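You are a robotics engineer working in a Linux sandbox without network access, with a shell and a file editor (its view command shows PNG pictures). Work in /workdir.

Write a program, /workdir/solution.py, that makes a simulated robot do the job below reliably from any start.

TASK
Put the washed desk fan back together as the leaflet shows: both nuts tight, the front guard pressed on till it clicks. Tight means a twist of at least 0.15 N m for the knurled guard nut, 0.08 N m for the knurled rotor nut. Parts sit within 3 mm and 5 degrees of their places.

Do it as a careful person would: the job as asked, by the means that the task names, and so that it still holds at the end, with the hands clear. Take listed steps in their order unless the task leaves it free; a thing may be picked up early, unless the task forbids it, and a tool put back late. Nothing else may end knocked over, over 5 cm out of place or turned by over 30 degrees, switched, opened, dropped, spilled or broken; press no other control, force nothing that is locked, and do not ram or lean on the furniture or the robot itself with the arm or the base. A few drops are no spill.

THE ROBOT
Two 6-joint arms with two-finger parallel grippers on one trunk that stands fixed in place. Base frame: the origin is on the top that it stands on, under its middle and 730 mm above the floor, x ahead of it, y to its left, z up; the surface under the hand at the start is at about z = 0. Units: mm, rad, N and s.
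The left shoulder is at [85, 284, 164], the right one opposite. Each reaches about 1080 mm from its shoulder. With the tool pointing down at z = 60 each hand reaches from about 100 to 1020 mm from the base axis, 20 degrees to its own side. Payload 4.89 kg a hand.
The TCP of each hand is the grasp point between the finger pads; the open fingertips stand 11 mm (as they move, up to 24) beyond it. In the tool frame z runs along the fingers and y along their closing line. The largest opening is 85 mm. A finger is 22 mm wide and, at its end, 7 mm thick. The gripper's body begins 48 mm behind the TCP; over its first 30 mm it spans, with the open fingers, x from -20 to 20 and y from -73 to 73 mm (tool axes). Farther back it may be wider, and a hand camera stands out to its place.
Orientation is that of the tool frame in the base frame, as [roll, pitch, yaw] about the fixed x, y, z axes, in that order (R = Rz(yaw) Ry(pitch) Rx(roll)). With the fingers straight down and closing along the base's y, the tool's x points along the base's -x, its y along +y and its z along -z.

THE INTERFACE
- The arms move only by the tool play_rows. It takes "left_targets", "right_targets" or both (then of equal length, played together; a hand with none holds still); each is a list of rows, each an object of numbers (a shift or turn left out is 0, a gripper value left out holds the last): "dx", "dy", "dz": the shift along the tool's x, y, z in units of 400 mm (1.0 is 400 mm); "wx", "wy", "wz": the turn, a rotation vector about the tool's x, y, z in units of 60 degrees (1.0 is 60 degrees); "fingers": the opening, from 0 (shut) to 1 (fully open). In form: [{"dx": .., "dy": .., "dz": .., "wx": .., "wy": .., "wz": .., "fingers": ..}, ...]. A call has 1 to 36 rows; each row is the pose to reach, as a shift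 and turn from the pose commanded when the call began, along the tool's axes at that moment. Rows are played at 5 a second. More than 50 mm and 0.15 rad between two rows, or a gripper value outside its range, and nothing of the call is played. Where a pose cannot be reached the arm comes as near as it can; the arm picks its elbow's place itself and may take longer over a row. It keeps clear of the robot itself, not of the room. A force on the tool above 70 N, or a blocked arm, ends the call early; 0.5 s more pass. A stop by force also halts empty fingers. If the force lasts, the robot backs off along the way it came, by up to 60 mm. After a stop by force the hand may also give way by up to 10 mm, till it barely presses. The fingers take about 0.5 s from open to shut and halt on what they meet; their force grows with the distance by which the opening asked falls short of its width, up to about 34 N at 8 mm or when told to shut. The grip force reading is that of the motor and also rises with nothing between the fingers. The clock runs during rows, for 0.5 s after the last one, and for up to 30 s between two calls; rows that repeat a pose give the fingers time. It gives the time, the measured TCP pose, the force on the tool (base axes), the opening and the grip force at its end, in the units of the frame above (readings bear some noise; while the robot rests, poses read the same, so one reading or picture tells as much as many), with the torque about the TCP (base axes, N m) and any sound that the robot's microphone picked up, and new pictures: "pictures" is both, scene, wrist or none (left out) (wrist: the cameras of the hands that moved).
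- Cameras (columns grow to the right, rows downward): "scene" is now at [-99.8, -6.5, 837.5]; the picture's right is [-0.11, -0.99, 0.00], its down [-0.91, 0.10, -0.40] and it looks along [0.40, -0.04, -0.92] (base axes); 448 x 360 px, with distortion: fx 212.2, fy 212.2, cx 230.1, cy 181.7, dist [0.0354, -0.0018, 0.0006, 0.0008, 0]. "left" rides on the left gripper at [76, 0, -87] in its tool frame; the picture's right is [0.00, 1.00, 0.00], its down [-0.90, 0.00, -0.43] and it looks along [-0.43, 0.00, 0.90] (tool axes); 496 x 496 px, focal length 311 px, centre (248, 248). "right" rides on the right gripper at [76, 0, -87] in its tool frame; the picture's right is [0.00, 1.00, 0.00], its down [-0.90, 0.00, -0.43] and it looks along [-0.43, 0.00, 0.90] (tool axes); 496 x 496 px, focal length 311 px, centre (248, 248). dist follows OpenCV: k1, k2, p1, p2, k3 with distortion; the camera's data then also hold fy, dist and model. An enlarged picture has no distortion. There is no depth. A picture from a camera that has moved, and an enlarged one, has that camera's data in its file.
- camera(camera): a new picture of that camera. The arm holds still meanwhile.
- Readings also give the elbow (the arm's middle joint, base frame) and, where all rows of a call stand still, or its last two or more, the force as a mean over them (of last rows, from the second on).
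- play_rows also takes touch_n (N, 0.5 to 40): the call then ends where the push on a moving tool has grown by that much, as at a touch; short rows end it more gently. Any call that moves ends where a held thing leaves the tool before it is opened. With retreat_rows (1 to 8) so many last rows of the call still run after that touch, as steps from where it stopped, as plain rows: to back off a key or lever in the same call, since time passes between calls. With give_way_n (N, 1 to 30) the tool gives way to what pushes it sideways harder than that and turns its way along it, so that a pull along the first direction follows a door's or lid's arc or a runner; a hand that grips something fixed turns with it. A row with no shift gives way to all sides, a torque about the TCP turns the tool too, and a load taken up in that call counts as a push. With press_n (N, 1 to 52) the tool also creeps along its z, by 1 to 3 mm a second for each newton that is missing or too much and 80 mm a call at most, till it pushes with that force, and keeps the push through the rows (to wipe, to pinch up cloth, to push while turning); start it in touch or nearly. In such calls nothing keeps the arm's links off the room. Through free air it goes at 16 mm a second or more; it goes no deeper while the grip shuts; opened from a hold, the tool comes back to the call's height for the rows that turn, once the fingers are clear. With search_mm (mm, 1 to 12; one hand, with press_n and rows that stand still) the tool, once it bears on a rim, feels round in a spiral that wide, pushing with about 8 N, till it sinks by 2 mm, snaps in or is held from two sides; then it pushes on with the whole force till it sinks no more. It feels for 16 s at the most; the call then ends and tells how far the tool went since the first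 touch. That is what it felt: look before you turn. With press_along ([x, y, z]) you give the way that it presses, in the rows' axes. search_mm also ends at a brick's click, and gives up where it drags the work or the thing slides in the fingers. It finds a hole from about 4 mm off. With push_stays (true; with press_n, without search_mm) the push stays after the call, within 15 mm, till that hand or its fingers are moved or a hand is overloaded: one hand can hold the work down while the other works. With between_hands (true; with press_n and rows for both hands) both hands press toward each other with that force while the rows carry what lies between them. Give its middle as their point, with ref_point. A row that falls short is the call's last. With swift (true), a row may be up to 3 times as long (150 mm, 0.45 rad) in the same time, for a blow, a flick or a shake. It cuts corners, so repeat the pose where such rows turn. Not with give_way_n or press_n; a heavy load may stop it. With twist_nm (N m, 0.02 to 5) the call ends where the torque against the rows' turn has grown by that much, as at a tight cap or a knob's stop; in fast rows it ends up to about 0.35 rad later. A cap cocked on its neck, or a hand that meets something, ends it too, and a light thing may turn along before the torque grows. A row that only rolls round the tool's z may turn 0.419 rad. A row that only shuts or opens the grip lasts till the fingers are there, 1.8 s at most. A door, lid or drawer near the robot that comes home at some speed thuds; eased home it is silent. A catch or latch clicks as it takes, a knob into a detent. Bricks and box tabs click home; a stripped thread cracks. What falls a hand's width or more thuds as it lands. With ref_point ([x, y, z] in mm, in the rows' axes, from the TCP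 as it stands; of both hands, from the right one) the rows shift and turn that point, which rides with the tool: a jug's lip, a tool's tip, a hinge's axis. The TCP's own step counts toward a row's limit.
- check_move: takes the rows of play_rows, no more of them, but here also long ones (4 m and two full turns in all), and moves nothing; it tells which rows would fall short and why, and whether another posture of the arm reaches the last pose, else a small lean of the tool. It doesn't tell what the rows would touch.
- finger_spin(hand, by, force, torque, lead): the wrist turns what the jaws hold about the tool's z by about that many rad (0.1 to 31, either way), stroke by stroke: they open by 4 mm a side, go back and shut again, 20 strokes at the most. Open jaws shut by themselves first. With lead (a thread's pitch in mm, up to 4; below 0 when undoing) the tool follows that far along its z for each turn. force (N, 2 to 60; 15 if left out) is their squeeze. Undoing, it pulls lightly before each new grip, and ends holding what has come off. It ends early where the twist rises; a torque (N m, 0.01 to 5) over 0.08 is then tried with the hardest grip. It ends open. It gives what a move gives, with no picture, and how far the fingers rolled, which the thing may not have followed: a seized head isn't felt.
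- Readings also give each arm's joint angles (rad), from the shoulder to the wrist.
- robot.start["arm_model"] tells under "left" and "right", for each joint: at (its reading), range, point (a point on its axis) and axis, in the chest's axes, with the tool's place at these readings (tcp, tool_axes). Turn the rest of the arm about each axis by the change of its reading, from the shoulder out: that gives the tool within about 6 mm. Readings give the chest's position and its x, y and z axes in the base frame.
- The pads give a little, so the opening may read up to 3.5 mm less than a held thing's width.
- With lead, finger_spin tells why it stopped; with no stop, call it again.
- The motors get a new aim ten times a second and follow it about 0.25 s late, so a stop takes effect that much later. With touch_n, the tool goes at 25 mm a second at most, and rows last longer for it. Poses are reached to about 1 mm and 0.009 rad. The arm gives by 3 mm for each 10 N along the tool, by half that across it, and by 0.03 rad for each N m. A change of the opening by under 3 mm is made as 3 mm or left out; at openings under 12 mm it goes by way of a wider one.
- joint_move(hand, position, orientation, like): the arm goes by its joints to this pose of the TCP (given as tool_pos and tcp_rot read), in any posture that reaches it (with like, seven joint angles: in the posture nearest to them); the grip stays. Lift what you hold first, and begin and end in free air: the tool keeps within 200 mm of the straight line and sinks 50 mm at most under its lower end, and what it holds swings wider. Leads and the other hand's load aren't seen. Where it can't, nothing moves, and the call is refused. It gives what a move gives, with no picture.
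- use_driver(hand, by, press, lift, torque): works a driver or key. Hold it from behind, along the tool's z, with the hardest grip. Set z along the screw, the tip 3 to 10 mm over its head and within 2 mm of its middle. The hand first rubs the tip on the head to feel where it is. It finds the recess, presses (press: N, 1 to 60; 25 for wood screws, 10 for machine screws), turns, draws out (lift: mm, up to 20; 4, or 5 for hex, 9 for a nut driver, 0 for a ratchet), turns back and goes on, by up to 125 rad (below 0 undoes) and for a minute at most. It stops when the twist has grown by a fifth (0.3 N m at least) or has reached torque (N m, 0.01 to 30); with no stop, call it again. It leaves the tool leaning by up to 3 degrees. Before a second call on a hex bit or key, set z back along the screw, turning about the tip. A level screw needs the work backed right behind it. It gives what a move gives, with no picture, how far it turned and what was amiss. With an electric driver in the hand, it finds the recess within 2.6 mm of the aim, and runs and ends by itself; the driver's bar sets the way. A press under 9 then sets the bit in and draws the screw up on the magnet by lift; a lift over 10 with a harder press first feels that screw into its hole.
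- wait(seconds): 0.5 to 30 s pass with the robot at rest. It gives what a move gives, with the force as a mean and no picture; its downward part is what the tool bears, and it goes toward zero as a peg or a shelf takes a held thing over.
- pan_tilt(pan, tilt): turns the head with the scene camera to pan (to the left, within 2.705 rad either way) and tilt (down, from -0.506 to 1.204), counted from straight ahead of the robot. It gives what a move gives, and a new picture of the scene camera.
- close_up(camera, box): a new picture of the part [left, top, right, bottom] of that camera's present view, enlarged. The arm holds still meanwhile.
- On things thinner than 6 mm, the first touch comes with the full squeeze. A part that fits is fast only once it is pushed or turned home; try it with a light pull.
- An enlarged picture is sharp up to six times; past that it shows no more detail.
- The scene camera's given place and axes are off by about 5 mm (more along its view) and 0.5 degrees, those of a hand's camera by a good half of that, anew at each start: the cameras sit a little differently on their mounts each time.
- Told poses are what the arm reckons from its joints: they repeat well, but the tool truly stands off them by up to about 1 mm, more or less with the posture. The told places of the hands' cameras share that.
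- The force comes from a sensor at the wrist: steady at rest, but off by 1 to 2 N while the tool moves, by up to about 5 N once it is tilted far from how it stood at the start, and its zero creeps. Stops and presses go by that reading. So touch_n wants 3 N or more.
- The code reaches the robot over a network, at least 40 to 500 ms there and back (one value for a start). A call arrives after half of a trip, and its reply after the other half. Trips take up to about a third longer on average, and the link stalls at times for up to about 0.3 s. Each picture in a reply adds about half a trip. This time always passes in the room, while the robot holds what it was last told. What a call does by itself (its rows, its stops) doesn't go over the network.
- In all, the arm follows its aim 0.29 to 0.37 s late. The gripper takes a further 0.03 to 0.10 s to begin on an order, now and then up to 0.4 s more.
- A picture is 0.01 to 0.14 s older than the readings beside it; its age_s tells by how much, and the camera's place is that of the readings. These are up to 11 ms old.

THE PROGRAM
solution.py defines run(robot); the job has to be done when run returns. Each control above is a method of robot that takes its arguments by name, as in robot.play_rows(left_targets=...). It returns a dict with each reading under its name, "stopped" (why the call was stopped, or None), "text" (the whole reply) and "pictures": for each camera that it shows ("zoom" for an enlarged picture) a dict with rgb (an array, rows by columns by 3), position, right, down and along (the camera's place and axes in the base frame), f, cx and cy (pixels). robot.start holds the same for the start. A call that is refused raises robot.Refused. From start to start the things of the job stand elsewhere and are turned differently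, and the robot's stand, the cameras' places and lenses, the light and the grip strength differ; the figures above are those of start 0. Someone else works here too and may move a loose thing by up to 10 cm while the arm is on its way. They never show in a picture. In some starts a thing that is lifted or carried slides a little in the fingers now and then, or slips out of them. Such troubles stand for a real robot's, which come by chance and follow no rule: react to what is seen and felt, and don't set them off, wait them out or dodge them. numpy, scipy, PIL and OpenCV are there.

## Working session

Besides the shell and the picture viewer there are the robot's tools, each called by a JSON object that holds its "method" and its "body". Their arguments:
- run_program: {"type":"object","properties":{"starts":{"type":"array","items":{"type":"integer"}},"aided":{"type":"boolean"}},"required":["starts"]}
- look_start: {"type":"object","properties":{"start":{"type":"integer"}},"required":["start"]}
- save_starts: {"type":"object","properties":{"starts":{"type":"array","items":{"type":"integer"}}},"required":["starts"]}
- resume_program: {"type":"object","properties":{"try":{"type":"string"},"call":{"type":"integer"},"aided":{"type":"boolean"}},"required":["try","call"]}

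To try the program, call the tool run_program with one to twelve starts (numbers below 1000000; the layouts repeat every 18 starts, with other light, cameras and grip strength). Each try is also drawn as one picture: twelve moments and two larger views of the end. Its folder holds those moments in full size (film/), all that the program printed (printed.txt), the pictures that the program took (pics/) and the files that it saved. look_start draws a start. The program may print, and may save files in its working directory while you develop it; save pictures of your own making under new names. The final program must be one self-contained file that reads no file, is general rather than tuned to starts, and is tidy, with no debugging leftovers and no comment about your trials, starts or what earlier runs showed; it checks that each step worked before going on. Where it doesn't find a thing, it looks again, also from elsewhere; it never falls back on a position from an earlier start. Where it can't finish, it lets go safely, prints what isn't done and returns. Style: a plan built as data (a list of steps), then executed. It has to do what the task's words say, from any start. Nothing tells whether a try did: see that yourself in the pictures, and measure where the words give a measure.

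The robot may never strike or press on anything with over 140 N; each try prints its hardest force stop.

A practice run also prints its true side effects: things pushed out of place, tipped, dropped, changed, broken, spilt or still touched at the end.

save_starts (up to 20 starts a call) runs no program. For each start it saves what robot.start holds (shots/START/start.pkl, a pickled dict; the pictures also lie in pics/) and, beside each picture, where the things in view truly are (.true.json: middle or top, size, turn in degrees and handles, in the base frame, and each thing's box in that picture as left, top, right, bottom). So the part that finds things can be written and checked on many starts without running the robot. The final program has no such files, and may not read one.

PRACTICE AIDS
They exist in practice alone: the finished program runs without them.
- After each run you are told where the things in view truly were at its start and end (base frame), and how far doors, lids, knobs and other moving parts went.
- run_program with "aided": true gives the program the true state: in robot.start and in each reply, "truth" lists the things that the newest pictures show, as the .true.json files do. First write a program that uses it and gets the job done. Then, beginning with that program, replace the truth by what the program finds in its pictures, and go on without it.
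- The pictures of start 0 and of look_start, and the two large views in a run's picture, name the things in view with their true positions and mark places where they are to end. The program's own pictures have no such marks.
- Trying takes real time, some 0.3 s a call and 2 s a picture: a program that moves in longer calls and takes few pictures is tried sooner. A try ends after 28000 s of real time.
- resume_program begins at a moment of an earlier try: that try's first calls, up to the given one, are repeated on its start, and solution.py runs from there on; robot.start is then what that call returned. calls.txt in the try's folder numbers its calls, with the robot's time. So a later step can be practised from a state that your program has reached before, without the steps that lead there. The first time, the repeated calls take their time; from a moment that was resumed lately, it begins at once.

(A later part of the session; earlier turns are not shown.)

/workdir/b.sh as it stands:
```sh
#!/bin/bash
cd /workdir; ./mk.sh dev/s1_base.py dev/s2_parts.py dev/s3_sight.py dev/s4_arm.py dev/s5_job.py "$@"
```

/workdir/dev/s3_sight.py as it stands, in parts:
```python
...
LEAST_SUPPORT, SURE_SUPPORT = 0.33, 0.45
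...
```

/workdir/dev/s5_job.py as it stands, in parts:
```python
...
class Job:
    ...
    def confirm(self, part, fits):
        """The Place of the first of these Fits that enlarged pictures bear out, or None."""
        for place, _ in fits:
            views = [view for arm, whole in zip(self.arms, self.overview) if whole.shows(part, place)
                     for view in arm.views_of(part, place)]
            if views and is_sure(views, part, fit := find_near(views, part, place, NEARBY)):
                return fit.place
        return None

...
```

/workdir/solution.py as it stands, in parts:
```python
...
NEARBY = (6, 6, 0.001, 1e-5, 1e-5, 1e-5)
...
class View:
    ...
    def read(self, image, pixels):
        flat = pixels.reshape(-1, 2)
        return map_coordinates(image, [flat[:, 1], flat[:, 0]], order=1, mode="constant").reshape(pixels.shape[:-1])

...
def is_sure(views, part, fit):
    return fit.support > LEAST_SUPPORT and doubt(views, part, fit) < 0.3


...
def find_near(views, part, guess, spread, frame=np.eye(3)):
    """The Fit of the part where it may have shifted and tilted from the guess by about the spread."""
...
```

```bash
cd /workdir; cat dev/s4_arm.py; cat dev/wrap.py
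```

```text
# --------------------------------------------------------------------------------------------
# The arms: reach, clearance, routes and moves.
# --------------------------------------------------------------------------------------------

UPPER_ARM, FOREARM, WRIST_LINK, TOOL_LENGTH = 425, 392, 100, 242
SHOULDER_SIDE, ELBOW_SIDE, WRIST_SIDE = 138, -131, 127
ARM_SIDE = SHOULDER_SIDE + ELBOW_SIDE + WRIST_SIDE
ELBOW_LIMIT, ROLL_LIMIT = 2.74, 3.06
FULL_OPENING, FINGER_HALF_WIDTH = 85, 11
CAMERA_AT, CAMERA_SLANT, CAMERA_FOCAL, CAMERA_MIDDLE = np.array([76.0, 0.0, -87.0]), 0.444, 311, 248
MAST = np.array([[np.interp(z, [200, 500], [12, -70]), 0, z, 50] for z in range(0, 500, 40)])
TRAVEL_GAPS = (12, 5)  # the gap kept on the way; the narrower one only where there is no other way
TOUCH = 4  # N
GIVE = 0.3  # mm that the arm gives along the tool for each newton
PAD_BALLS, TRUNK_BALLS = 16, 18  # so many of the first balls of a hand are its pads; of an arm, its trunk


def fingertip(opening):
    """How far the fingertips stand beyond the TCP."""
    return np.interp(opening, [0, 20, 36, 48, 58, 71, 85], [23.8, 24.2, 22.9, 21.3, 19.4, 16, 11])


def hand_balls(opening):
    """Balls (x, y, z, radius) in the tool frame that stand for the fingers, and for the rest."""
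    tip, half = fingertip(opening), opening / 2
    fingers = [[x, side * (half + 4), tip - back, 4.5]
               for side in (-1, 1) for x in (-6.5, 6.5) for back in (4.5, 13, 22, 31)]
    links = [[0, side * (half + out), tip - back, radius]
             for side in (-1, 1) for out, back, radius in ((10, 30, 10), (14, 44, 14))]
    links += [[0, side * (half / 2 + 28), -56, 19] for side in (-1, 1)]
    body = [[0, 0, -z, 42] for z in (88, 130, 170, 210, 250, 275)]
    return np.array(fingers + links + body + [[80, 0, -100, 30], [50, 0, -125, 22]], float)


def hulls_of(balls):
    round_about = unit(grid([-1, 0, 1], [-1, 0, 1], [-1, 0, 1]))
    return [ball[:3] + 1.1 * ball[3] * round_about for ball in balls]


class Arm:
    def __init__(self, link, room, name):
        self.link, self.room, self.name = link, room, name
        self.side = 1 if name == "right" else -1
        self.shoulder = np.add(link.readings["arm_model"][name]["point"][0], link.readings["chest position"])
        self.other = None
        self.held = None  # the part in the fingers
        self.in_hand = None  # its Place in the tool frame
        self.trail = [self.pose]  # its last route
        self.mount = np.zeros(6)  # how far the camera sits off its told place and axes

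    def reading(self, what):
        return self.link.readings[f"{self.name}_{what}"]

    @property
    def pose(self):
        return Pose(np.array(self.reading("tool_pos"), float),
                    Rotation.from_euler("xyz", self.reading("tcp_rot")).as_matrix())

    # Reach and clearance, for many poses at once.

    def posture(self, at, axes):
        """Whether each pose is in reach, the wrist's roll there, and balls that stand for the arm."""
        along = axes[:, :, 2]
        wrist = at - TOOL_LENGTH * along
        x, y, _ = (wrist - self.shoulder).T
        aside = ARM_SIDE / np.maximum(np.hypot(x, y), ARM_SIDE)
        heading = np.arctan2(y, x) - self.side * np.arcsin(aside)
        ahead = np.stack([np.cos(heading), np.sin(heading), 0 * heading], axis=-1)
        across = np.cross(UP, ahead)
        wrist_link = unit(np.cross(along, across))
        span = wrist - WRIST_LINK * wrist_link - self.shoulder
        out, up = dot(span, ahead), span[:, 2]
        bend = np.arccos(np.clip((out ** 2 + up ** 2 - UPPER_ARM ** 2 - FOREARM ** 2)
                                 / (2 * UPPER_ARM * FOREARM), -1, 1))
        lift = np.arctan2(out, up) - np.arctan2(FOREARM * np.sin(bend), UPPER_ARM + FOREARM * np.cos(bend))
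        roll = np.arctan2(dot(axes[:, :, 1], wrist_link), -dot(axes[:, :, 0], wrist_link))
        reached = ((aside < 0.9) & (bend > 0.4) & (bend < ELBOW_LIMIT) & (np.abs(roll) < ROLL_LIMIT)
                   & (np.abs(dot(along, across)) < 0.85))
        inward = self.side * across
        root = self.shoulder + SHOULDER_SIDE * inward
        elbow = root + UPPER_ARM * (np.sin(lift)[:, None] * ahead + np.cos(lift)[:, None] * UP)
        cuff = wrist - WRIST_LINK * wrist_link - WRIST_SIDE * inward
        shoulder = self.shoulder + 0 * at
        limbs = [(shoulder * [1, 1, 0], shoulder, 76, 1), (shoulder - 130 * UP, shoulder + 10 * UP, 66, 4),
                 (shoulder, root + 10 * inward, 64, 4), (root, elbow, 58, 9),
                 (elbow + 10 * inward, elbow + ELBOW_SIDE * inward, 64, 4),
                 (elbow + ELBOW_SIDE * inward, cuff, 52, 9), (cuff - 15 * inward, cuff + WRIST_SIDE * inward, 48, 4),
                 (wrist - (WRIST_LINK + 15) * wrist_link, wrist, 46, 4)]
        balls = [np.column_stack([first + share * (last - first), np.full(len(at), radius)])
                 for first, last, radius, count in limbs for share in np.linspace(0, 1, count)]
        return reached, roll, np.stack(balls, axis=1)

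    def balls(self):
        """Balls that stand for the arm and hand as they are now."""
        at, axes = self.pose
        hand = hand_balls(self.reading("opening"))
        hand[:, :3] = at + hand[:, :3] @ axes.T
        return np.concatenate([self.posture(at[None], axes[None])[2][0], hand])

    def hulls(self):
        """Clouds of points whose hulls cover the arm and hand in a picture."""
        (at, axes), opening = self.pose, self.reading("opening")
        half, tip = opening / 2, fingertip(opening)
        fingers = [at + grid([-12, 12], side * np.array([half - 0.7, half + 10]), [tip + 0.7, tip - 42]) @ axes.T
                   for side in (-1, 1)]
        return fingers + hulls_of(self.balls())

    def clearance(self, poses, opening=None, without=()):
        """The least gap of arm, hand and load to anything, at each pose; -inf where out of reach.

        The finger pads and the load may touch the parts named in `without`.
        """
        at, axes = (np.array(column) for column in zip(*poses))
        reached, _, arm = self.posture(at, axes)
        local = hand_balls(self.reading("opening") if opening is None else opening)
        hand_count = len(local)
        if self.held:
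            load = skin(self.held, self.in_hand)
            local = np.concatenate([local, np.column_stack([load, np.ones(len(load))])])
        points, radii = at[:, None] + local[:, :3] @ np.swapaxes(axes, 1, 2), local[:, 3]
        trunk, limbs = arm[:, :TRUNK_BALLS], arm[:, TRUNK_BALLS:]
        foreign = np.concatenate([self.other.balls(), MAST])
        gaps = [self.room.gap(points, without) - radii,
                self.room.gap(points[:, PAD_BALLS:hand_count]) - radii[PAD_BALLS:hand_count],
                self.room.gap(limbs[..., :3]) - limbs[..., 3],
                (points[..., 2] - radii)[:, :hand_count] + 1,
                np.min(length(points[:, :, None] - trunk[:, None, :, :3]) - trunk[:, None, :, 3], axis=2) - radii,
                np.min(length(points[:, :, None] - foreign[:, :3]) - foreign[:, 3], axis=2) - radii,
                np.min(length(limbs[:, :, None, :3] - foreign[:, :3]) - foreign[:, 3], axis=2) - limbs[..., 3]]
        return np.where(reached, np.min([gap.min(axis=1) for gap in gaps], axis=0), -np.inf)

    def roll_at(self, pose):
        return self.posture(pose.at[None], pose.axes[None])[1][0]

    # Routes run in coordinates about the arm's own foot: reach, bearing, height, lean (2) and spin.

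    def coordinates(self, pose):
        x, y, _ = pose.at - self.shoulder
        bearing = np.arctan2(y, x)
        local = turn(-bearing * UP) @ pose.axes @ TOOL_DOWN
        lean = lean_of(local[:, 2])
        spin = turn_between(turn(lean), local)[2]
        spin += 2 * np.pi * np.round((-self.roll_at(pose) - self.side * 0.4 - spin) / (2 * np.pi))
        return np.array([np.hypot(x, y), bearing, pose.at[2], lean[0], lean[1], spin])

    def poses_along(self, corners, step, swing=0.12):
        points = []
        for first, last in zip(corners, corners[1:]):
            change = last - first
            way = length(change[:3] * [1, max(first[0], last[0]), 1])
            angle = abs(change[1] + change[5]) + length(change[3:5]) + abs(change[1]) * length(first[3:5])
            count = int(np.ceil(max(way / step, angle / swing) - 1e-6))
            points += [first + change * (k + 1) / count for k in range(count)]
        reach, bearing, z, lean_x, lean_y, spin = np.array(points or corners[-1:]).T
        at = np.column_stack([self.shoulder[0] + reach * np.cos(bearing),
                              self.shoulder[1] + reach * np.sin(bearing), z])
        axes = (turn(np.outer(bearing, UP)) @ turn(np.column_stack([lean_x, lean_y, 0 * z]))
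                @ turn(np.outer(spin, UP)) @ TOOL_DOWN)
        return [Pose(*pair) for pair in zip(at, axes)]

    def route_options(self, first, last):
        """Corner lists from the plainest on. A load stays low over the table for as long as it can."""
        def at_height(point, z):
            return np.concatenate([point[:2], [z], point[3:]])

        def drawn_out(point, z):
            return np.array([max(point[0], 330), point[1], z, 0, 0, point[5]])

        low, high = sorted((first[2], last[2]))
        heights = [high] + [z for z in (120, 180, 240, 300, 360, 430) if z > high + 15]
        if self.held and last[2] > first[2]:
            for share in (1, 0.85, 0.7, 0.55, 0.4, 0.25, 0.1, 0, -0.1, -0.25):
                corner = first + share * (last - first)
                yield [first, at_height(corner, low), at_height(corner, high), last]
        if not self.held or high - low < 30:
            yield [first, last]
        for z in heights:
            yield [first, at_height(first, z), at_height(last, z), last]
        for z in heights:
            yield [first, drawn_out(first, max(first[2], 100)), drawn_out(first, z), drawn_out(last, z),
                   drawn_out(last, max(last[2], 100)), last]
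            yield [first, drawn_out(first, max(first[2], 100)), drawn_out(first, z), at_height(last, z), last]
            yield [first, at_height(first, z), drawn_out(last, z), drawn_out(last, max(last[2], 100)), last]
        for z, reach in product(heights, (280, 400)):
            corner = np.array([reach, (first[1] + last[1]) / 2, z, 0, 0, (first[5] + last[5]) / 2])
            yield [first, at_height(first, z), corner, at_height(last, z), last]

    def route(self, gap, goal, *then):
        """Corners of a clear way to the goal that the robot can follow (and on through `then`), or None."""
        start = self.pose
        ends = self.clearance([start, goal])
        if ends[1] <= 0:
            return None
        refusals = 0
        for corners in self.route_options(self.coordinates(start), self.coordinates(goal)):
            poses = self.poses_along(corners, 12)
            gone = np.cumsum([length(b.at - a.at) + 100 * length(turn_between(a.axes, b.axes))
                              for a, b in zip([start] + poses, poses)])
            needed = np.minimum(np.minimum(ends[0] + 0.25 * gone, ends[1] + 0.25 * (gone[-1] - gone)), gap)
            gaps = self.clearance(poses)
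            if np.all(gaps >= needed - 2) and np.all(np.isfinite(gaps[gone > 25])):
                stride = len(poses) // 30 + 1
                if self.can_follow(poses[::-stride][::-1] + list(then)):
                    return corners
                refusals += 1
                if refusals == 4:
                    break
        return None

    # Moves. Rows are reckoned from the measured pose, so a repeated move takes out what was left.

    def rows(self, poses, opening=None):
        at, axes = self.pose
        rows, swing = [], np.zeros(3)
        for pose in poses:
            short = turn_between(axes, pose.axes)
            swing = min((short, short - 2 * np.pi * unit(short)), key=lambda way: length(way - swing))
            rows.append(dict(zip(("dx", "dy", "dz", "wx", "wy", "wz"),
                                 map(float, [*(pose.at - at) @ axes / 400, *swing * 3 / np.pi]))))
        if opening is not None:
            rows = [dict(row, fingers=opening / FULL_OPENING) for row in rows]
        return {f"{self.name}_targets": rows}

    def can_follow(self, poses):
        try:
            return "fall short" not in self.link.ask("check_move", **self.rows(poses))["text"]
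        except Trouble:
            return False

    def play(self, poses, opening=None, **options):
        """Plays the poses. Tells whether a stop that was asked for (a touch, a twist) ended them."""
        for batch in (poses[k:k + 24] for k in range(0, len(poses), 24)):
            stopped = self.link.ask("play_rows", **self.rows(batch, opening), **options)["stopped"]
            if self.held and self.reading("opening") < self.held.grip.width * 0.4 and opening is None:
                raise Trouble(f"the {self.held.name} left the fingers")
            if stopped and "asked" in stopped:
                return True
            if stopped:
                raise Trouble(f"the {self.name} arm stopped: {stopped}")
            if "press_n" not in options and length(self.pose.at - batch[-1].at) > 10:
                raise Trouble(f"the {self.name} arm fell short")
        return False

    def straight(self, goal, step=25):
        at, axes = self.pose
        swing = turn_between(axes, goal.axes)
        count = int(max(1, np.ceil(length(goal.at - at) / step), np.ceil(length(swing) / 0.12)))
        return [Pose(at + (goal.at - at) * k / count, axes @ turn(swing * k / count)) for k in range(1, count + 1)]

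    def slide(self, goal, **options):
        return self.play(self.straight(goal) + [goal], **options)

    def settle(self, goal, within=0.25):
        for _ in range(3):
            at, axes = self.pose
            if length(goal.at - at) < within and length(turn_between(axes, goal.axes)) < within / 50:
                break
            self.slide(goal)

    def travel(self, goals, opening=None):
        """Goes to the first goal that has a clear way. Each goal is a pose and those to follow it."""
        if opening is not None and abs(opening - self.reading("opening")) > 3:
            self.set_fingers(opening)
        for some, gap in product((goals[:6], goals[6:]), TRAVEL_GAPS):
            for way in some:
                if corners := self.route(gap, *way):
                    self.trail = [self.pose] + self.poses_along(corners, 28 if self.held else 38)
                    self.play(self.trail[1:] + way[:1])
                    self.settle(way[0], 1.5)
                    return way
        raise NoWay(f"the {self.name} arm has no clear way")

    def back_out(self):
        """Goes back along its last route, from the nearest point of it."""
        nearest = np.argmin([length(pose.at - self.pose.at) + 100 * length(turn_between(pose.axes, self.pose.axes))
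                             for pose in self.trail])
        way, self.trail = self.trail[nearest::-1], self.trail[:1]
        self.play(self.straight(way[0]) + way, touch_n=2 * TOUCH)

    def stand_straight(self, at):
        """Sets the hand upright at a point close by, with its wrist in the middle of its range."""
        goal = Pose(at, tool_axes(self.roll_at(Pose(at, tool_axes(0)))))
        self.play(self.poses_along([self.coordinates(self.pose), self.coordinates(goal)], 10) + [goal])
        self.settle(goal, 0.5)

    def press(self, **how):
        """Presses down, then eases off."""
        self.play([self.pose] * 8, **how)
        self.slide(shifted(self.pose, max(self.reading("force")[2], 0) * GIVE * UP))

    def set_fingers(self, opening):
        self.play([self.pose] * 2, opening)

    def look(self, point, half=None):
        """A View from the hand's camera: whole, or enlarged to `half` mm each way round the point."""
        at, axes = self.pose
        sight = ((point - at) @ axes - CAMERA_AT) @ turn([0, -CAMERA_SLANT, 0])
        reach = max(CAMERA_FOCAL * (half or np.inf) / max(sight[2], 1), CAMERA_MIDDLE / 6)
        if reach < CAMERA_MIDDLE - 10:
            middle = CAMERA_MIDDLE + CAMERA_FOCAL * np.array([sight[1], -sight[0]]) / sight[2]
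            middle = np.clip(middle, reach + 1, 2 * CAMERA_MIDDLE - reach - 1).round()
            box = [int(value) for value in (*(middle - int(reach)), *(middle + int(reach)))]
            picture = self.link.ask("close_up", camera=self.name, box=box)["pictures"]["zoom"]
        else:
            picture = self.link.ask("camera", camera=self.name)["pictures"][self.name]
        return View(picture, self.hulls() + self.other.hulls() + hulls_of(MAST), length(sight), axes, self.mount)

    def views_of(self, part, place):
        """A View of the part's wide edges, and an enlarged one of its narrow ones."""
        views = []
        for wide in (True, False):
            rings = np.array([(edge.radius, edge.z) for edge in part.edges if (edge.radius > 30) == wide])
            if len(rings):
                low, high = rings[:, 1].min(), rings[:, 1].max()
                views.append(self.look(place.foot + (low + high) / 2 * place.axis,
                                       1.2 * np.hypot(rings[:, 0].max(), (high - low) / 2) + 8))
        return views

    # The load.

    @property
    def load(self):
        return out_of_tool(self.pose, self.in_hand)

    def bringing(self, foot, yaw=0.0):
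        """The pose that stands the load there, turned by yaw: upright, or on its side if held upside down."""
        base, up = self.in_hand
        if up[2] > -0.3:
            middle, up = base + self.held.height / 2 * up, unit(up * up[2] - UP)
            base = middle - self.held.radius * up
        axes = turn(yaw * UP) @ turn(-lean_of(self.pose.axes @ up)) @ self.pose.axes
        return Pose(foot - axes @ base, axes)

    def measure_load(self):
        """Looks how the load sits in the fingers.

        One camera tells depth and tilt poorly, so these are left as they were unless the load has plainly slid.
        """
        part, before, axes = self.held, self.load, self.pose.axes
        views = self.views_of(part, before)
        fit = fit_edges(views, part.edges, before, HELD_FAST, axes, 2.5)
        slid = find_near(views, part, before, IN_FINGERS, axes)
        if slid.support > fit.support + (0.1 if length(fit.place.foot - before.foot) < 1.2 else -0.03):
            fit = slid
        if fit.support < LEAST_SUPPORT:
            raise Trouble(f"the {part.name} is not seen in the fingers")
        self.in_hand = into_tool(self.pose, fit.place)


class Link:
    """The robot, with its latest readings and the sounds that it has heard."""

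    def __init__(self, robot):
        self.robot, self.readings, self.sounds = robot, dict(robot.start), []

    def ask(self, control, **arguments):
        try:
            reply = getattr(self.robot, control)(**arguments)
        except self.robot.Refused as refusal:
            raise Trouble(f"{control} was refused: {refusal}") from refusal
        self.readings.update(reply)
        if reply.get("heard"):
            self.sounds.append(str(reply["heard"]))
        return reply




# ---- DEV ----
import pickle, time, traceback, functools
np.set_printoptions(precision=1,suppress=True,linewidth=200)
TN={'desk fan stand':'stand','white back guard':'back guard','knurled guard nut':'guard nut','fan rotor':'rotor','knurled rotor nut':'rotor nut','blue front guard':'front guard'}
LOG=open('trace.txt','w'); DEPTH=[0]; REC=[None]
def say(*a):
    r=REC[0]; print(f'[{len(r.log)} t{r.clock:.0f}]'+' '*DEPTH[0],*a,file=LOG,flush=True)
class Rec:
    def __init__(s,robot):
        s.r=robot; s.start=robot.start; s.Refused=robot.Refused; s.log=[]; s.T={}; s.tag=None; s.clock=0; s.note(robot.start)
    def note(s,r):
        s.clock=r.get('clock',s.clock)
        for t in r.get('truth',[]):
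            if t['name'] in TN: s.T[TN[t['name']]]=t
    def __getattr__(s,name):
        def f(**k):
            try: r=getattr(s.r,name)(**k)
            except s.Refused as e: s.log.append((len(s.log)+1,name,dict(k,tag=s.tag),{})); say('REFUSED',name,e); raise
            s.note(r); s.log.append((len(s.log)+1,name,dict(k,tag=s.tag),r))
            if r.get('heard'): say('HEARD',r['heard'])
            if name=='finger_spin': h=k['hand']; say('spin',r.get('fingers rolled'),r['stopped'],np.array(r[h+'_tool_pos']),np.array(r[h+'_tcp_rot'])*57.3)
            elif r.get('stopped'): h='left' if 'left_targets' in k else 'right'; say('stop',r['stopped'][:70],np.array(r[h+'_tool_pos']),r[h+'_force'],'yaw',round(r[h+'_tcp_rot'][2]*57.3,1))
            if name=='check_move' and 'fall short' in r['text']: say('short',[l for l in r['text'].split('\n') if 'short' in l][0][:170])
            return r
        return f
    def true(s,n):
        t=s.T.get(n)
        if not t: return ''
        p=np.array(t['centre'][:2]+[t['foot_top_z'][0]],float)
        if n=='rotor': a=np.radians(t['yaw']); p[:2]+=-6.7*np.array([np.cos(a),np.sin(a)])
        return f"T{p} tilt {t['tilt']} yaw {t['yaw']}"
def fmt(v):
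    if isinstance(v,Fit): return f'{fmt(v.place)} s{v.support:.2f}'
    if isinstance(v,Place): return f'{v.foot} {np.degrees(angle_between(v.axis,UP)):.1f}deg'
    if isinstance(v,Pose): return f'{v.at} lean {np.degrees(angle_between(v.axes[:,2],-UP)):.0f} yaw {np.degrees(np.arctan2(-v.axes[0,1],v.axes[1,1])):.0f}'
    if isinstance(v,Part) or isinstance(v,Arm): return v.name
    if isinstance(v,Step): return v.part.name
    if isinstance(v,(float,np.floating)): return f'{v:.2f}'
    if isinstance(v,(np.ndarray,int,bool,np.bool_,str)) or v is None: return str(v)
    if isinstance(v,list) and v and isinstance(v[0],Pose): return fmt(v[0])
    return '.'
def traced(owner,name,enter=True,after=None):
    raw=owner[name] if isinstance(owner,dict) else owner.__dict__[name]; static=isinstance(raw,staticmethod); f=raw.__func__ if static else raw
    @functools.wraps(f)
    def g(*a,**k):
        args=' '.join(x for x in map(fmt,a) if x!='.'); old=REC[0].tag
        if enter: say('>',name,args); REC[0].tag=name+' '+args
        DEPTH[0]+=1; t0=time.process_time()
        try: r=f(*a,**k)
        except Trouble as e: DEPTH[0]-=1; say('!',name,e); raise
        finally: REC[0].tag=old
        DEPTH[0]-=1
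        if after: say('<',name,after(r,*a),f'cpu{time.process_time()-t0:.1f}' if time.process_time()-t0>2 else '')
        return r
    if isinstance(owner,dict): owner[name]=g
    else: setattr(owner,name,staticmethod(g) if static else g)
G=globals()
traced(G,'find_near',False,lambda r,v,p,*a:f'{p.name} {fmt(r)} d{misfit_of(v,p,r):.2f} {REC[0].true(p.name)}')
traced(Arm,'press'); traced(Arm,'back_out')
traced(Arm,'travel',False,lambda r,a,*_:f'{a.name} {fmt(r)}')
#traced(Arm,'twist',False,lambda r,a,*_:f'{r:.2f} F{a.reading("force")} yaw {a.reading("tcp_rot")[2]}')
traced(Arm,'measure_load',False,lambda r,a:f'in hand {a.in_hand.foot} {a.in_hand.axis[:2]*57.3} open {a.reading("opening")}')
traced(Job,'measure_fan')
traced(Job,'learn_camera',True,lambda r,j,a:f'{j.fan} mount {a.mount*[1,1,1,1e3,1e3,1e3]} {REC[0].true("stand")}')
if 'peek' in Job.__dict__: traced(Job,'peek',False,lambda r,j,*a:f'{r.place.foot-j.fan} s{r.support:.2f}')
traced(Job,'find_surroundings',False,lambda r,j,v:f'{j.room.leaflet and j.room.leaflet.at} wall {j.room.left_wall}')
for n in [n for n in ('attempt','survey','take_hold','put_down','put_on','screw_down','tighten','press_home','check','let_go','release','carry','recover','find_strayed','set_upright','turn_over') if n in Job.__dict__]: traced(Job,n)
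PLAN[:]=[s._replace(fasten=getattr(Job,s.fasten.__name__)) for s in PLAN]
_run=run
def run(robot):
    REC[0]=rec=Rec(robot)
    try: _run(rec)
    except Exception: traceback.print_exc(file=LOG); print(traceback.format_exc()[-600:])
    finally:
        LOG.flush(); print('sim time',rec.clock,'calls',len(rec.log))
        for x in rec.log:
            for p in x[3].get('pictures',{}).values(): p['rgb']=cv2.imencode('.jpg',np.asarray(p['rgb']),[1,95])[1]
        pickle.dump(rec.log,open('log.pkl','wb'))
```

```bash
cd /workdir; python3 - <<'E'
p='dev/s5_job.py'; s=open(p).read()
s=s.replace("if views and is_sure(views, part, fit := find_near(views, part, place, NEARBY)):","if views and (fit := find_near(views, part, place, NEARBY)).support > SURE_SUPPORT:")
open(p,'w').write(s)
E
./b.sh dev/wrap.py; python3 -c "import ast;ast.parse(open('solution.py').read())"; cat t.sh; cat mk.sh; cat dev/e20.py; cat dev/off.py
```

```text
#!/bin/bash
# t.sh run start : trace without survey noise
cd /workdir; awk '/> survey/{s=1} /> (learn_camera|measure_fan|take_hold|recover|let_go)|! /{s=0} !(s&&/find_near|travel/)' runs/$1_start$2/trace.txt | grep -v '< travel' | sed 's/stopped in row [0-9]* ([a-z]* hand): the force on the tool changed by as much/TOUCH/' | cut -c1-${3:-170}
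#!/bin/bash
cd /workdir; cat "$@" > solution.py; python3 -m py_compile solution.py

def run(robot):
    REC[0]=rec=Rec(robot); rec.start=dict(pickle.loads(START),**robot.start); job=Job(rec); arm=job.arms[0]; link=job.link
    def st(tag,r=None):
        link.ask('camera',camera='left'); print(tag,arm.pose.at,arm.reading('force'),'nut',rec.true('rotor nut'),'stand',rec.true('stand'), '' if r is None else (r['stopped'],r['text'].split('\n')[-1][:200], [l for l in r['text'].split('\n') if 'search' in l or 'touch' in l]))
    home=arm.pose; st('home')
    for off,how in (([0,0],'press'),([.7,-.7],'press'),([1.2,0],'search'),([-3.5,0],'search'),([-1,3],'search'),([-1,-1.5],'press')):
        arm.settle(shifted(home,np.array([*off,0.])))
        arm.play(arm.straight(shifted(arm.pose,-11*UP),2),touch_n=4); st(f'touch {off}')
        t=rec.clock
        r=link.ask('play_rows',**arm.rows([arm.pose]*8),press_n=9,**({'search_mm':4} if how=='search' else {})); st(f'  {how} {rec.clock-t:.0f}s',r)
        arm.slide(Pose(np.array([*arm.pose.at[:2],home.at[2]]),home.axes))
    st('end')
import pickle,glob,time,sys,os
exec(''.join(open(f'/workdir/dev/{f}.py').read() for f in ('s1_base','s2_parts','s3_sight','s4_arm','s5_job')))
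np.set_printoptions(precision=2,suppress=True,linewidth=200)
TN={'desk fan stand':'stand','white back guard':'back guard','knurled guard nut':'guard nut','fan rotor':'rotor','knurled rotor nut':'rotor nut','blue front guard':'front guard','leaflet':'leaflet'}
class Rb: pass
_r=Rb(); _r.start=pickle.load(open('/workdir/shots/0/start.pkl','rb'))
LK=Link(_r); ROOM=Room(); ARMS={n:Arm(LK,ROOM,n) for n in('left','right')}; ARMS['left'].other=ARMS['right']; ARMS['right'].other=ARMS['left']
def mkview(entry,key,distance,mount=None):
    n,name,k,r=entry; LK.readings.update(r)
    cam=k.get('camera',key) if key=='zoom' else key
    balls=ARMS['left'].hulls()+ARMS['right'].hulls()+hulls_of(MAST)
    v=View(r['pictures'][key],balls,distance,*(() if cam=='scene' else (ARMS[cam].pose.axes,np.zeros(6) if mount is None else mount)))
    v.rgb=r['pictures'][key]['rgb']; v.cam=cam; v.n=n
    return v
def tplace(t):
    p=np.array(t['centre'][:2]+[t['foot_top_z'][0]],float)
    if t['name']=='fan rotor': a=np.radians(t['yaw']); p[:2]+=-6.7*np.array([np.cos(a),np.sin(a)])+0.*np.array([-np.sin(a),np.cos(a)])
    return Place(p,UP)
def draw(v,items=(),mask=True):
    im=np.array(v.rgb).copy()
    if mask: im[v.free==0]=(im[v.free==0]*.6+[60,0,60]).astype(np.uint8)
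    for edges,place in items:
        for e in edges:
            P,N,sh=outline(e,place,v,int(np.clip(4*e.radius,32,96))); P=P[sh]
            for u in v.project(P): cv2.circle(im,tuple(int(round(x*4)) for x in np.clip(u,-1e4,1e4)),3,(0,255,0),-1,cv2.LINE_AA,2)
    return im
def sheet(ims,cols,out='/workdir/pics/a.png',scale=1):
    h=max(i.shape[0] for i in ims); w=max(i.shape[1] for i in ims); M=np.zeros((h*((len(ims)+cols-1)//cols),w*cols,3),np.uint8)
    for k,i in enumerate(ims): M[k//cols*h:k//cols*h+i.shape[0],k%cols*w:k%cols*w+i.shape[1]]=i if i.ndim==3 else (np.clip(i,0,1)*255)[...,None]
    cv2.imwrite(out,cv2.resize(M[...,::-1],None,fx=scale,fy=scale,interpolation=cv2.INTER_AREA))

def load(d):
    L=pickle.load(open(d+'/log.pkl','rb')); acc={}; out=[]
    for n,name,k,r in L:
        for p in r.get('pictures',{}).values():
            if np.ndim(p['rgb'])<3: p['rgb']=cv2.imdecode(p['rgb'],1)
        acc.update({a:b for a,b in r.items() if a not in('pictures','truth')}); r=dict(acc,**r); out.append((n,name,k,r))
    return out
def truth(entry): return {TN[t['name']]:t for t in entry[3].get('truth',[]) if t['name'] in TN}

def vw(L,n,point,mount=None):
    x=L[n-1]; key=list(x[3]['pictures'])[0]; d=length(np.array(x[3]['pictures'][key]['position'])-point)
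    return mkview(x,key,d,mount)
def pics(L,a,b): return [x[0] for x in L[a-1:b] if x[3].get('pictures')]
```

{"method": "run_program", "body": {"starts": [56,57,58,59,60,61,62,63,64,65], "aided": true}}

```text
start 56: the program ran to its end; ended at 748 s after 578 calls; force stops 0; side effects: none; picture: runs/031_start56/film.png
truly, at the start (base frame, mm): desk fan stand middle [323.0, 64.0, 83.0], turned -90.0 degrees; white back guard middle [290.0, 245.0, 20.0], turned -87.0 degrees; fan rotor middle [382.0, -373.0, 13.0], turned -24.0 degrees; knurled rotor nut middle [370.0, 433.0, 10.0], turned -60.0 degrees; blue front guard middle [328.0, -142.0, 30.0], turned -114.0 degrees; leaflet middle [525.0, 265.0, 133.0], turned -89.0 degrees; domino middle [595.0, -80.0, 4.0], turned -122.0 degrees; domino middle [600.0, -150.0, 4.0], turned -69.0 degrees; domino middle [655.0, -135.0, 4.0], turned -104.0 degrees; domino middle [650.0, -65.0, 4.0], turned -82.0 degrees; domino middle [580.0, -215.0, 4.0], turned 10.0 degrees; domino middle [640.0, -195.0, 4.0], turned -20.0 degrees; domino middle [655.0, -260.0, 4.0], turned 5.0 degrees; pack of cards middle [630.0, -330.0, 10.0], turned -78.0 degrees; harmonica middle [540.0, -365.0, 11.0], turned -98.0 degrees; nail brush middle [595.0, 555.0, 17.0], turned -10.0 degrees
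truly, at the end (base frame, mm): desk fan stand middle [319.0, 66.0, 83.0], turned -90.0 degrees; white back guard middle [319.0, 65.0, 125.0], turned -133.0 degrees; fan rotor middle [325.0, 70.0, 140.0], turned 36.0 degrees; knurled guard nut middle [319.0, 66.0, 114.0], turned -141.0 degrees; knurled rotor nut middle [368.0, 244.0, 16.0], turned -175.0 degrees; blue front guard middle [328.0, -142.0, 30.0], turned -114.0 degrees; leaflet middle [525.0, 265.0, 133.0], turned -89.0 degrees
rotor nut: the rotor nut left the fingers
rotor nut: the fingers do not get round the rotor nut
rotor nut: the fingers do not get round the rotor nut
rotor nut: the fingers do not get round the rotor nut
rotor nut: the fingers do not get round the rotor nut
Not done: rotor nut, front guard
sim time 747.6 calls 578

start 57: the program ran to its end; ended at 1026 s after 440 calls; force stops 0; side effects: none; picture: runs/031_start57/film.png
truly, at the start (base frame, mm): desk fan stand middle [215.0, 7.0, 83.0], turned -88.0 degrees; white back guard middle [272.0, 208.0, 20.0], turned -90.0 degrees; fan rotor middle [214.0, -400.0, 13.0], turned -101.0 degrees; knurled guard nut middle [112.0, 230.0, 7.0], turned -118.0 degrees; knurled rotor nut middle [293.0, 381.0, 10.0], turned -19.0 degrees; blue front guard middle [307.0, -182.0, 30.0], turned -90.0 degrees; leaflet middle [485.0, 160.0, 133.0], turned -92.0 degrees; domino middle [605.0, -310.0, 4.0], turned 5.0 degrees; domino middle [530.0, -265.0, 4.0], turned 10.0 degrees; domino middle [590.0, -245.0, 4.0], turned -20.0 degrees; pack of cards middle [580.0, -380.0, 10.0], turned -78.0 degrees; domino middle [550.0, -200.0, 4.0], turned -69.0 degrees; domino middle [605.0, -185.0, 4.0], turned -104.0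 degrees; harmonica middle [490.0, -415.0, 11.0], turned -98.0 degrees; succulent middle [575.0, -500.0, 53.0], turned -90.0 degrees; domino middle [545.0, -130.0, 4.0], turned -122.0 degrees
truly, at the end (base frame, mm): desk fan stand middle [210.0, 12.0, 83.0], turned -88.0 degrees; white back guard middle [211.0, 12.0, 125.0], turned -135.0 degrees; fan rotor middle [216.0, 9.0, 140.0], turned -26.0 degrees; knurled guard nut middle [210.0, 12.0, 114.0], turned -160.0 degrees; knurled rotor nut middle [210.0, 12.0, 163.0], turned -108.0 degrees; blue front guard middle [211.0, 12.0, 168.0], turned -45.0 degrees; leaflet middle [485.0, 160.0, 133.0], turned -92.0 degrees
The fan is together.
sim time 1026.0 calls 440

start 58: the program ran to its end; ended at 508 s after 311 calls; force stops 0; side effects: none; picture: runs/031_start58/film.png
truly, at the start (base frame, mm): desk fan stand middle [209.0, -51.0, 83.0], turned 174.0 degrees; white back guard middle [195.0, 150.0, 20.0], turned -75.0 degrees; fan rotor middle [224.0, -460.0, 13.0], turned -41.0 degrees; knurled guard nut middle [250.0, 327.0, 7.0], turned -81.0 degrees; knurled rotor nut middle [361.0, 295.0, 10.0], turned -147.0 degrees; blue front guard middle [260.0, -247.0, 30.0], turned -87.0 degrees; domino middle [530.0, -315.0, 4.0], turned 10.0 degrees; pack of cards middle [580.0, -430.0, 10.0], turned -78.0 degrees; harmonica middle [490.0, -465.0, 11.0], turned -98.0 degrees; domino middle [605.0, -360.0, 4.0], turned 5.0 degrees; domino middle [590.0, -295.0, 4.0], turned -20.0 degrees; domino middle [550.0, -250.0, 4.0], turned -69.0 degrees; leaflet middle [506.0, 199.0, 133.0], turned -90.0 degrees; domino middle [605.0, -235.0, 4.0], turned -104.0 degrees; succulent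 middle [575.0, -550.0, 53.0], turned -90.0 degrees; domino middle [545.0, -180.0, 4.0], turned -122.0 degrees
truly, at the end (base frame, mm): desk fan stand middle [209.0, -51.0, 83.0], turned 174.0 degrees; white back guard middle [193.0, 150.0, 20.0], turned -90.0 degrees; fan rotor middle [224.0, -460.0, 13.0], turned -41.0 degrees; knurled guard nut middle [250.0, 327.0, 7.0], turned -81.0 degrees; blue front guard middle [260.0, -247.0, 30.0], turned -87.0 degrees; leaflet middle [506.0, 199.0, 133.0], turned -90.0 degrees; domino middle [545.0, -180.0, 4.0], turned -122.0 degrees; domino middle [600.0, -165.0, 4.0], turned -82.0 degrees
back guard: the left arm has no clear way
back guard: the left arm has no clear way
back guard: the left arm has no clear way
back guard: the left arm has no clear way
back guard: the left arm has no clear way
Not done: back guard, guard nut, rotor, rotor nut, front guard
sim time 507.7 calls 311

start 59: the program ran to its end; ended at 829 s after 395 calls; force stops 0; side effects: none; picture: runs/031_start59/film.png
truly, at the start (base frame, mm): desk fan stand middle [470.0, -84.0, 83.0], turned -178.0 degrees; white back guard middle [318.0, 296.0, 20.0], turned -79.0 degrees; fan rotor middle [396.0, -298.0, 13.0], turned -72.0 degrees; knurled guard nut middle [297.0, 460.0, 7.0], turned -88.0 degrees; knurled rotor nut middle [390.0, 429.0, 10.0], turned 9.0 degrees; blue front guard middle [234.0, -63.0, 30.0], turned -72.0 degrees; leaflet middle [543.0, 344.0, 133.0], turned -88.0 degrees; succulent middle [625.0, -400.0, 53.0], turned -90.0 degrees; pack of cards middle [630.0, -280.0, 10.0], turned -78.0 degrees; harmonica middle [540.0, -315.0, 11.0], turned -98.0 degrees; domino middle [655.0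, -210.0, 4.0], turned 5.0 degrees; stand fan plug middle [699.0, -590.0, 190.0], turned -90.0 degrees; domino middle [580.0, -165.0, 4.0], turned 10.0 degrees; domino middle [640.0, -145.0, 4.0], turned -20.0 degrees; domino middle [600.0, -100.0, 4.0], turned -69.0 degrees; domino middle [655.0, -85.0, 4.0], turned -104.0 degrees
truly, at the end (base frame, mm): desk fan stand middle [464.0, -78.0, 83.0], turned -179.0 degrees; white back guard middle [464.0, -78.0, 125.0], turned -139.0 degrees; fan rotor middle [469.0, -83.0, 140.0], turned -42.0 degrees; knurled guard nut middle [464.0, -78.0, 114.0], turned 169.0 degrees; knurled rotor nut middle [464.0, -78.0, 163.0], turned -52.0 degrees; blue front guard middle [464.0, -78.0, 168.0], turned -87.0 degrees; leaflet middle [543.0, 344.0, 133.0], turned -88.0 degrees
The fan is together.
sim time 828.6 calls 395

start 60: the program ran to its end; ended at 758 s after 510 calls; force stops 0; side effects: none; picture: runs/031_start60/film.png
truly, at the start (base frame, mm): desk fan stand middle [233.0, -25.0, 83.0], turned -87.0 degrees; white back guard middle [265.0, 150.0, 20.0], turned -90.0 degrees; fan rotor middle [375.0, -504.0, 13.0], turned 89.0 degrees; knurled guard nut middle [221.0, 308.0, 7.0], turned 63.0 degrees; knurled rotor nut middle [300.0, 351.0, 10.0], turned -90.0 degrees; blue front guard middle [292.0, -280.0, 30.0], turned -91.0 degrees; leaflet middle [490.0, 172.0, 133.0], turned -91.0 degrees; succulent middle [575.0, -550.0, 53.0], turned -90.0 degrees; pack of cards middle [580.0, -430.0, 10.0], turned -78.0 degrees; harmonica middle [490.0, -465.0, 11.0], turned -98.0 degrees; domino middle [605.0, -360.0, 4.0], turned 5.0 degrees; domino middle [530.0, -315.0, 4.0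], turned 10.0 degrees; domino middle [590.0, -295.0, 4.0], turned -20.0 degrees; domino middle [550.0, -250.0, 4.0], turned -69.0 degrees; domino middle [605.0, -235.0, 4.0], turned -104.0 degrees; domino middle [545.0, -180.0, 4.0], turned -122.0 degrees
truly, at the end (base frame, mm): desk fan stand middle [233.0, -25.0, 83.0], turned -87.0 degrees; white back guard middle [233.0, -24.0, 125.0], turned -118.0 degrees; fan rotor middle [375.0, -504.0, 13.0], turned 89.0 degrees; knurled guard nut middle [301.0, 260.0, 7.0], turned 60.0 degrees; knurled rotor nut middle [300.0, 351.0, 10.0], turned -90.0 degrees; blue front guard middle [292.0, -280.0, 30.0], turned -91.0 degrees; leaflet middle [490.0, 172.0, 133.0], turned -91.0 degrees
back guard: the back guard is not found
guard nut: the left arm has no clear way
guard nut: the left arm has no clear way
guard nut: the left arm has no clear way
guard nut: the left arm has no clear way
guard nut: the left arm has no clear way
Not done: guard nut, rotor, rotor nut, front guard
sim time 757.7 calls 510

start 61: the program ran to its end; ended at 1044 s after 463 calls; force stops 0; side effects: none; picture: runs/031_start61/film.png
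truly, at the start (base frame, mm): desk fan stand middle [258.0, 107.0, 83.0], turned -20.0 degrees; white back guard middle [265.0, 300.0, 20.0], turned -90.0 degrees; fan rotor middle [352.0, -345.0, 13.0], turned -30.0 degrees; knurled rotor nut middle [328.0, 458.0, 10.0], turned -69.0 degrees; blue front guard middle [271.0, -109.0, 30.0], turned -95.0 degrees; domino middle [550.0, -100.0, 4.0], turned -69.0 degrees; domino middle [590.0, -145.0, 4.0], turned -20.0 degrees; domino middle [530.0, -165.0, 4.0], turned 10.0 degrees; domino middle [605.0, -85.0, 4.0], turned -104.0 degrees; domino middle [545.0, -30.0, 4.0], turned -122.0 degrees; domino middle [600.0, -15.0, 4.0], turned -82.0 degrees; domino middle [605.0, -210.0, 4.0], turned 5.0 degrees; pack of cards middle [580.0, -280.0, 10.0], turned -78.0 degrees; leaflet middle [484.0, 278.0, 133.0], turned -84.0 degrees; harmonica middle [490.0, -315.0, 11.0], turned -98.0 degrees; nail brush middle [545.0, 605.0, 17.0], turned -10.0 degrees
truly, at the end (base frame, mm): desk fan stand middle [252.0, 112.0, 83.0], turned -19.0 degrees; white back guard middle [252.0, 113.0, 125.0], turned -150.0 degrees; fan rotor middle [256.0, 117.0, 140.0], turned 54.0 degrees; knurled guard nut middle [252.0, 112.0, 114.0], turned -118.0 degrees; knurled rotor nut middle [252.0, 112.0, 163.0], turned 174.0 degrees; blue front guard middle [252.0, 113.0, 168.0], turned -62.0 degrees; leaflet middle [484.0, 278.0, 133.0], turned -84.0 degrees; stand fan plug middle [649.0, -590.0, 190.0], turned -90.0 degrees; harmonica middle [490.0, -315.0, 11.0], turned -98.0 degrees
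front guard: the front guard left the fingers
The fan is together.
sim time 1043.7 calls 463

start 62: the program ran to its end; ended at 905 s after 430 calls; force stops 0; side effects: none; picture: runs/031_start62/film.png
truly, at the start (base frame, mm): desk fan stand middle [292.0, 114.0, 83.0], turned -67.0 degrees; white back guard middle [265.0, 300.0, 20.0], turned -90.0 degrees; fan rotor middle [213.0, -330.0, 13.0], turned 24.0 degrees; knurled guard nut middle [185.0, 459.0, 7.0], turned -139.0 degrees; knurled rotor nut middle [330.0, 425.0, 10.0], turned -122.0 degrees; blue front guard middle [202.0, -99.0, 30.0], turned -98.0 degrees; leaflet middle [512.0, 326.0, 133.0], turned -88.0 degrees; domino middle [550.0, -100.0, 4.0], turned -69.0 degrees; domino middle [530.0, -165.0, 4.0], turned 10.0 degrees; domino middle [590.0, -145.0, 4.0], turned -20.0 degrees; domino middle [605.0, -85.0, 4.0], turned -104.0 degrees; domino middle [545.0, -30.0, 4.0], turned -122.0 degrees; domino middle [605.0, -210.0, 4.0], turned 5.0 degrees; domino middle [600.0, -15.0, 4.0], turned -82.0 degrees; pack of cards middle [580.0, -280.0, 10.0], turned -78.0 degrees; harmonica middle [490.0, -315.0, 11.0], turned -98.0 degrees
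truly, at the end (base frame, mm): desk fan stand middle [286.0, 116.0, 83.0], turned -68.0 degrees; white back guard middle [286.0, 115.0, 125.0], turned -152.0 degrees; fan rotor middle [287.0, 122.0, 140.0], turned 84.0 degrees; knurled guard nut middle [286.0, 116.0, 114.0], turned 104.0 degrees; knurled rotor nut middle [286.0, 116.0, 163.0], turned 179.0 degrees; blue front guard middle [286.0, 115.0, 168.0], turned -83.0 degrees; leaflet middle [512.0, 326.0, 133.0], turned -88.0 degrees; stand fan plug middle [649.0, -590.0, 190.0], turned -90.0 degrees; harmonica middle [490.0, -315.0, 11.0], turned -98.0 degrees
The fan is together.
sim time 905.2 calls 430

start 63: the program ran to its end; ended at 1077 s after 614 calls; force stops 0; side effects: none; picture: runs/031_start63/film.png
truly, at the start (base frame, mm): desk fan stand middle [359.0, 13.0, 83.0], turned -104.0 degrees; white back guard middle [341.0, 199.0, 20.0], turned -89.0 degrees; fan rotor middle [426.0, -425.0, 13.0], turned -80.0 degrees; knurled guard nut middle [181.0, 294.0, 7.0], turned -95.0 degrees; knurled rotor nut middle [383.0, 398.0, 10.0], turned 125.0 degrees; blue front guard middle [428.0, -197.0, 30.0], turned -103.0 degrees; leaflet middle [625.0, 197.0, 133.0], turned -88.0 degrees; domino middle [650.0, -200.0, 4.0], turned -69.0 degrees; domino middle [630.0, -265.0, 4.0], turned 10.0 degrees; domino middle [645.0, -130.0, 4.0], turned -122.0 degrees; domino middle [690.0, -245.0, 4.0], turned -20.0 degrees; domino middle [705.0, -185.0, 4.0], turned -104.0 degrees; domino middle [700.0, -115.0, 4.0], turned -82.0 degrees; domino middle [705.0, -310.0, 4.0], turned 5.0 degrees; harmonica middle [590.0, -415.0, 11.0], turned -98.0 degrees; pack of cards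 middle [680.0, -380.0, 10.0], turned -78.0 degrees
truly, at the end (base frame, mm): desk fan stand middle [358.0, 15.0, 83.0], turned -102.0 degrees; white back guard middle [358.0, 16.0, 125.0], turned -119.0 degrees; fan rotor middle [364.0, 12.0, 140.0], turned -25.0 degrees; knurled guard nut middle [358.0, 15.0, 114.0], turned -119.0 degrees; knurled rotor nut middle [401.0, 32.0, 118.0], turned 50.0 degrees; blue front guard middle [428.0, -197.0, 30.0], turned -103.0 degrees
rotor: the rotor left the fingers
rotor nut: the rotor nut left the fingers
rotor nut: the rotor nut does not go on
rotor nut: the rotor nut does not go on
rotor nut: the rotor nut is not found
rotor nut: the rotor nut is not found
Not done: rotor nut, front guard
sim time 1076.9 calls 614

start 64: the program ran to its end; ended at 188 s after 357 calls; force stops 0; side effects: none; picture: runs/031_start64/film.png
truly, at the start (base frame, mm): desk fan stand middle [208.0, 6.0, 83.0], turned -20.0 degrees; white back guard middle [288.0, 207.0, 20.0], turned -88.0 degrees; fan rotor middle [373.0, -414.0, 13.0], turned -79.0 degrees; knurled rotor nut middle [332.0, 353.0, 10.0], turned 40.0 degrees; blue front guard middle [184.0, -204.0, 30.0], turned -94.0 degrees; leaflet middle [511.0, 231.0, 133.0], turned -84.0 degrees; domino middle [530.0, -265.0, 4.0], turned 10.0 degrees; domino middle [550.0, -200.0, 4.0], turned -69.0 degrees; domino middle [590.0, -245.0, 4.0], turned -20.0 degrees; domino middle [605.0, -310.0, 4.0], turned 5.0 degrees; domino middle [605.0, -185.0, 4.0], turned -104.0 degrees; domino middle [545.0, -130.0, 4.0], turned -122.0 degrees; pack of cards middle [580.0, -380.0, 10.0], turned -78.0 degrees; harmonica middle [490.0, -415.0, 11.0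], turned -98.0 degrees; domino middle [600.0, -115.0, 4.0], turned -82.0 degrees; nail brush middle [545.0, 505.0, 17.0], turned -10.0 degrees
truly, at the end (base frame, mm): desk fan stand middle [208.0, 6.0, 83.0], turned -20.0 degrees; white back guard middle [288.0, 207.0, 20.0], turned -88.0 degrees; fan rotor middle [373.0, -414.0, 13.0], turned -79.0 degrees; knurled rotor nut middle [332.0, 353.0, 10.0], turned 40.0 degrees; blue front guard middle [184.0, -204.0, 30.0], turned -94.0 degrees; leaflet middle [511.0, 231.0, 133.0], turned -84.0 degrees
back guard: the back guard is not found
back guard: the back guard is not found
back guard: the back guard is not found
back guard: the back guard is not found
back guard: the back guard is not found
Not done: back guard, guard nut, rotor, rotor nut, front guard
sim time 187.5 calls 357

start 65: the program ran to its end; ended at 967 s after 442 calls; force stops 0; side effects: none; picture: runs/031_start65/film.png
truly, at the start (base frame, mm): desk fan stand middle [256.0, 64.0, 83.0], turned 177.0 degrees; white back guard middle [185.0, 237.0, 20.0], turned -92.0 degrees; fan rotor middle [299.0, -370.0, 13.0], turned 175.0 degrees; knurled rotor nut middle [267.0, 386.0, 10.0], turned -75.0 degrees; blue front guard middle [172.0, -139.0, 30.0], turned -99.0 degrees; leaflet middle [461.0, 255.0, 133.0], turned -95.0 degrees; domino middle [540.0, -195.0, 4.0], turned -20.0 degrees; domino middle [480.0, -215.0, 4.0], turned 10.0 degrees; domino middle [500.0, -150.0, 4.0], turned -69.0 degrees; domino middle [555.0, -135.0, 4.0], turned -104.0 degrees; domino middle [555.0, -260.0, 4.0], turned 5.0 degrees; pack of cards middle [530.0, -330.0, 10.0], turned -78.0 degrees; domino middle [495.0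, -80.0, 4.0], turned -122.0 degrees; domino middle [550.0, -65.0, 4.0], turned -82.0 degrees; harmonica middle [440.0, -365.0, 11.0], turned -98.0 degrees; succulent middle [525.0, -450.0, 53.0], turned -90.0 degrees
truly, at the end (base frame, mm): desk fan stand middle [251.0, 70.0, 83.0], turned 176.0 degrees; white back guard middle [251.0, 70.0, 125.0], turned -139.0 degrees; fan rotor middle [249.0, 63.0, 140.0], turned -110.0 degrees; knurled guard nut middle [251.0, 70.0, 114.0], turned -40.0 degrees; knurled rotor nut middle [251.0, 70.0, 163.0], turned -150.0 degrees; blue front guard middle [251.0, 70.0, 168.0], turned -84.0 degrees; leaflet middle [461.0, 255.0, 133.0], turned -95.0 degrees; harmonica middle [440.0, -365.0, 11.0], turned -98.0 degrees; stand fan plug middle [599.0, -640.0, 190.0], turned -90.0 degrees; succulent middle [525.0, -450.0, 53.0], turned -90.0 degrees
The fan is together.
sim time 966.6 calls 442
```

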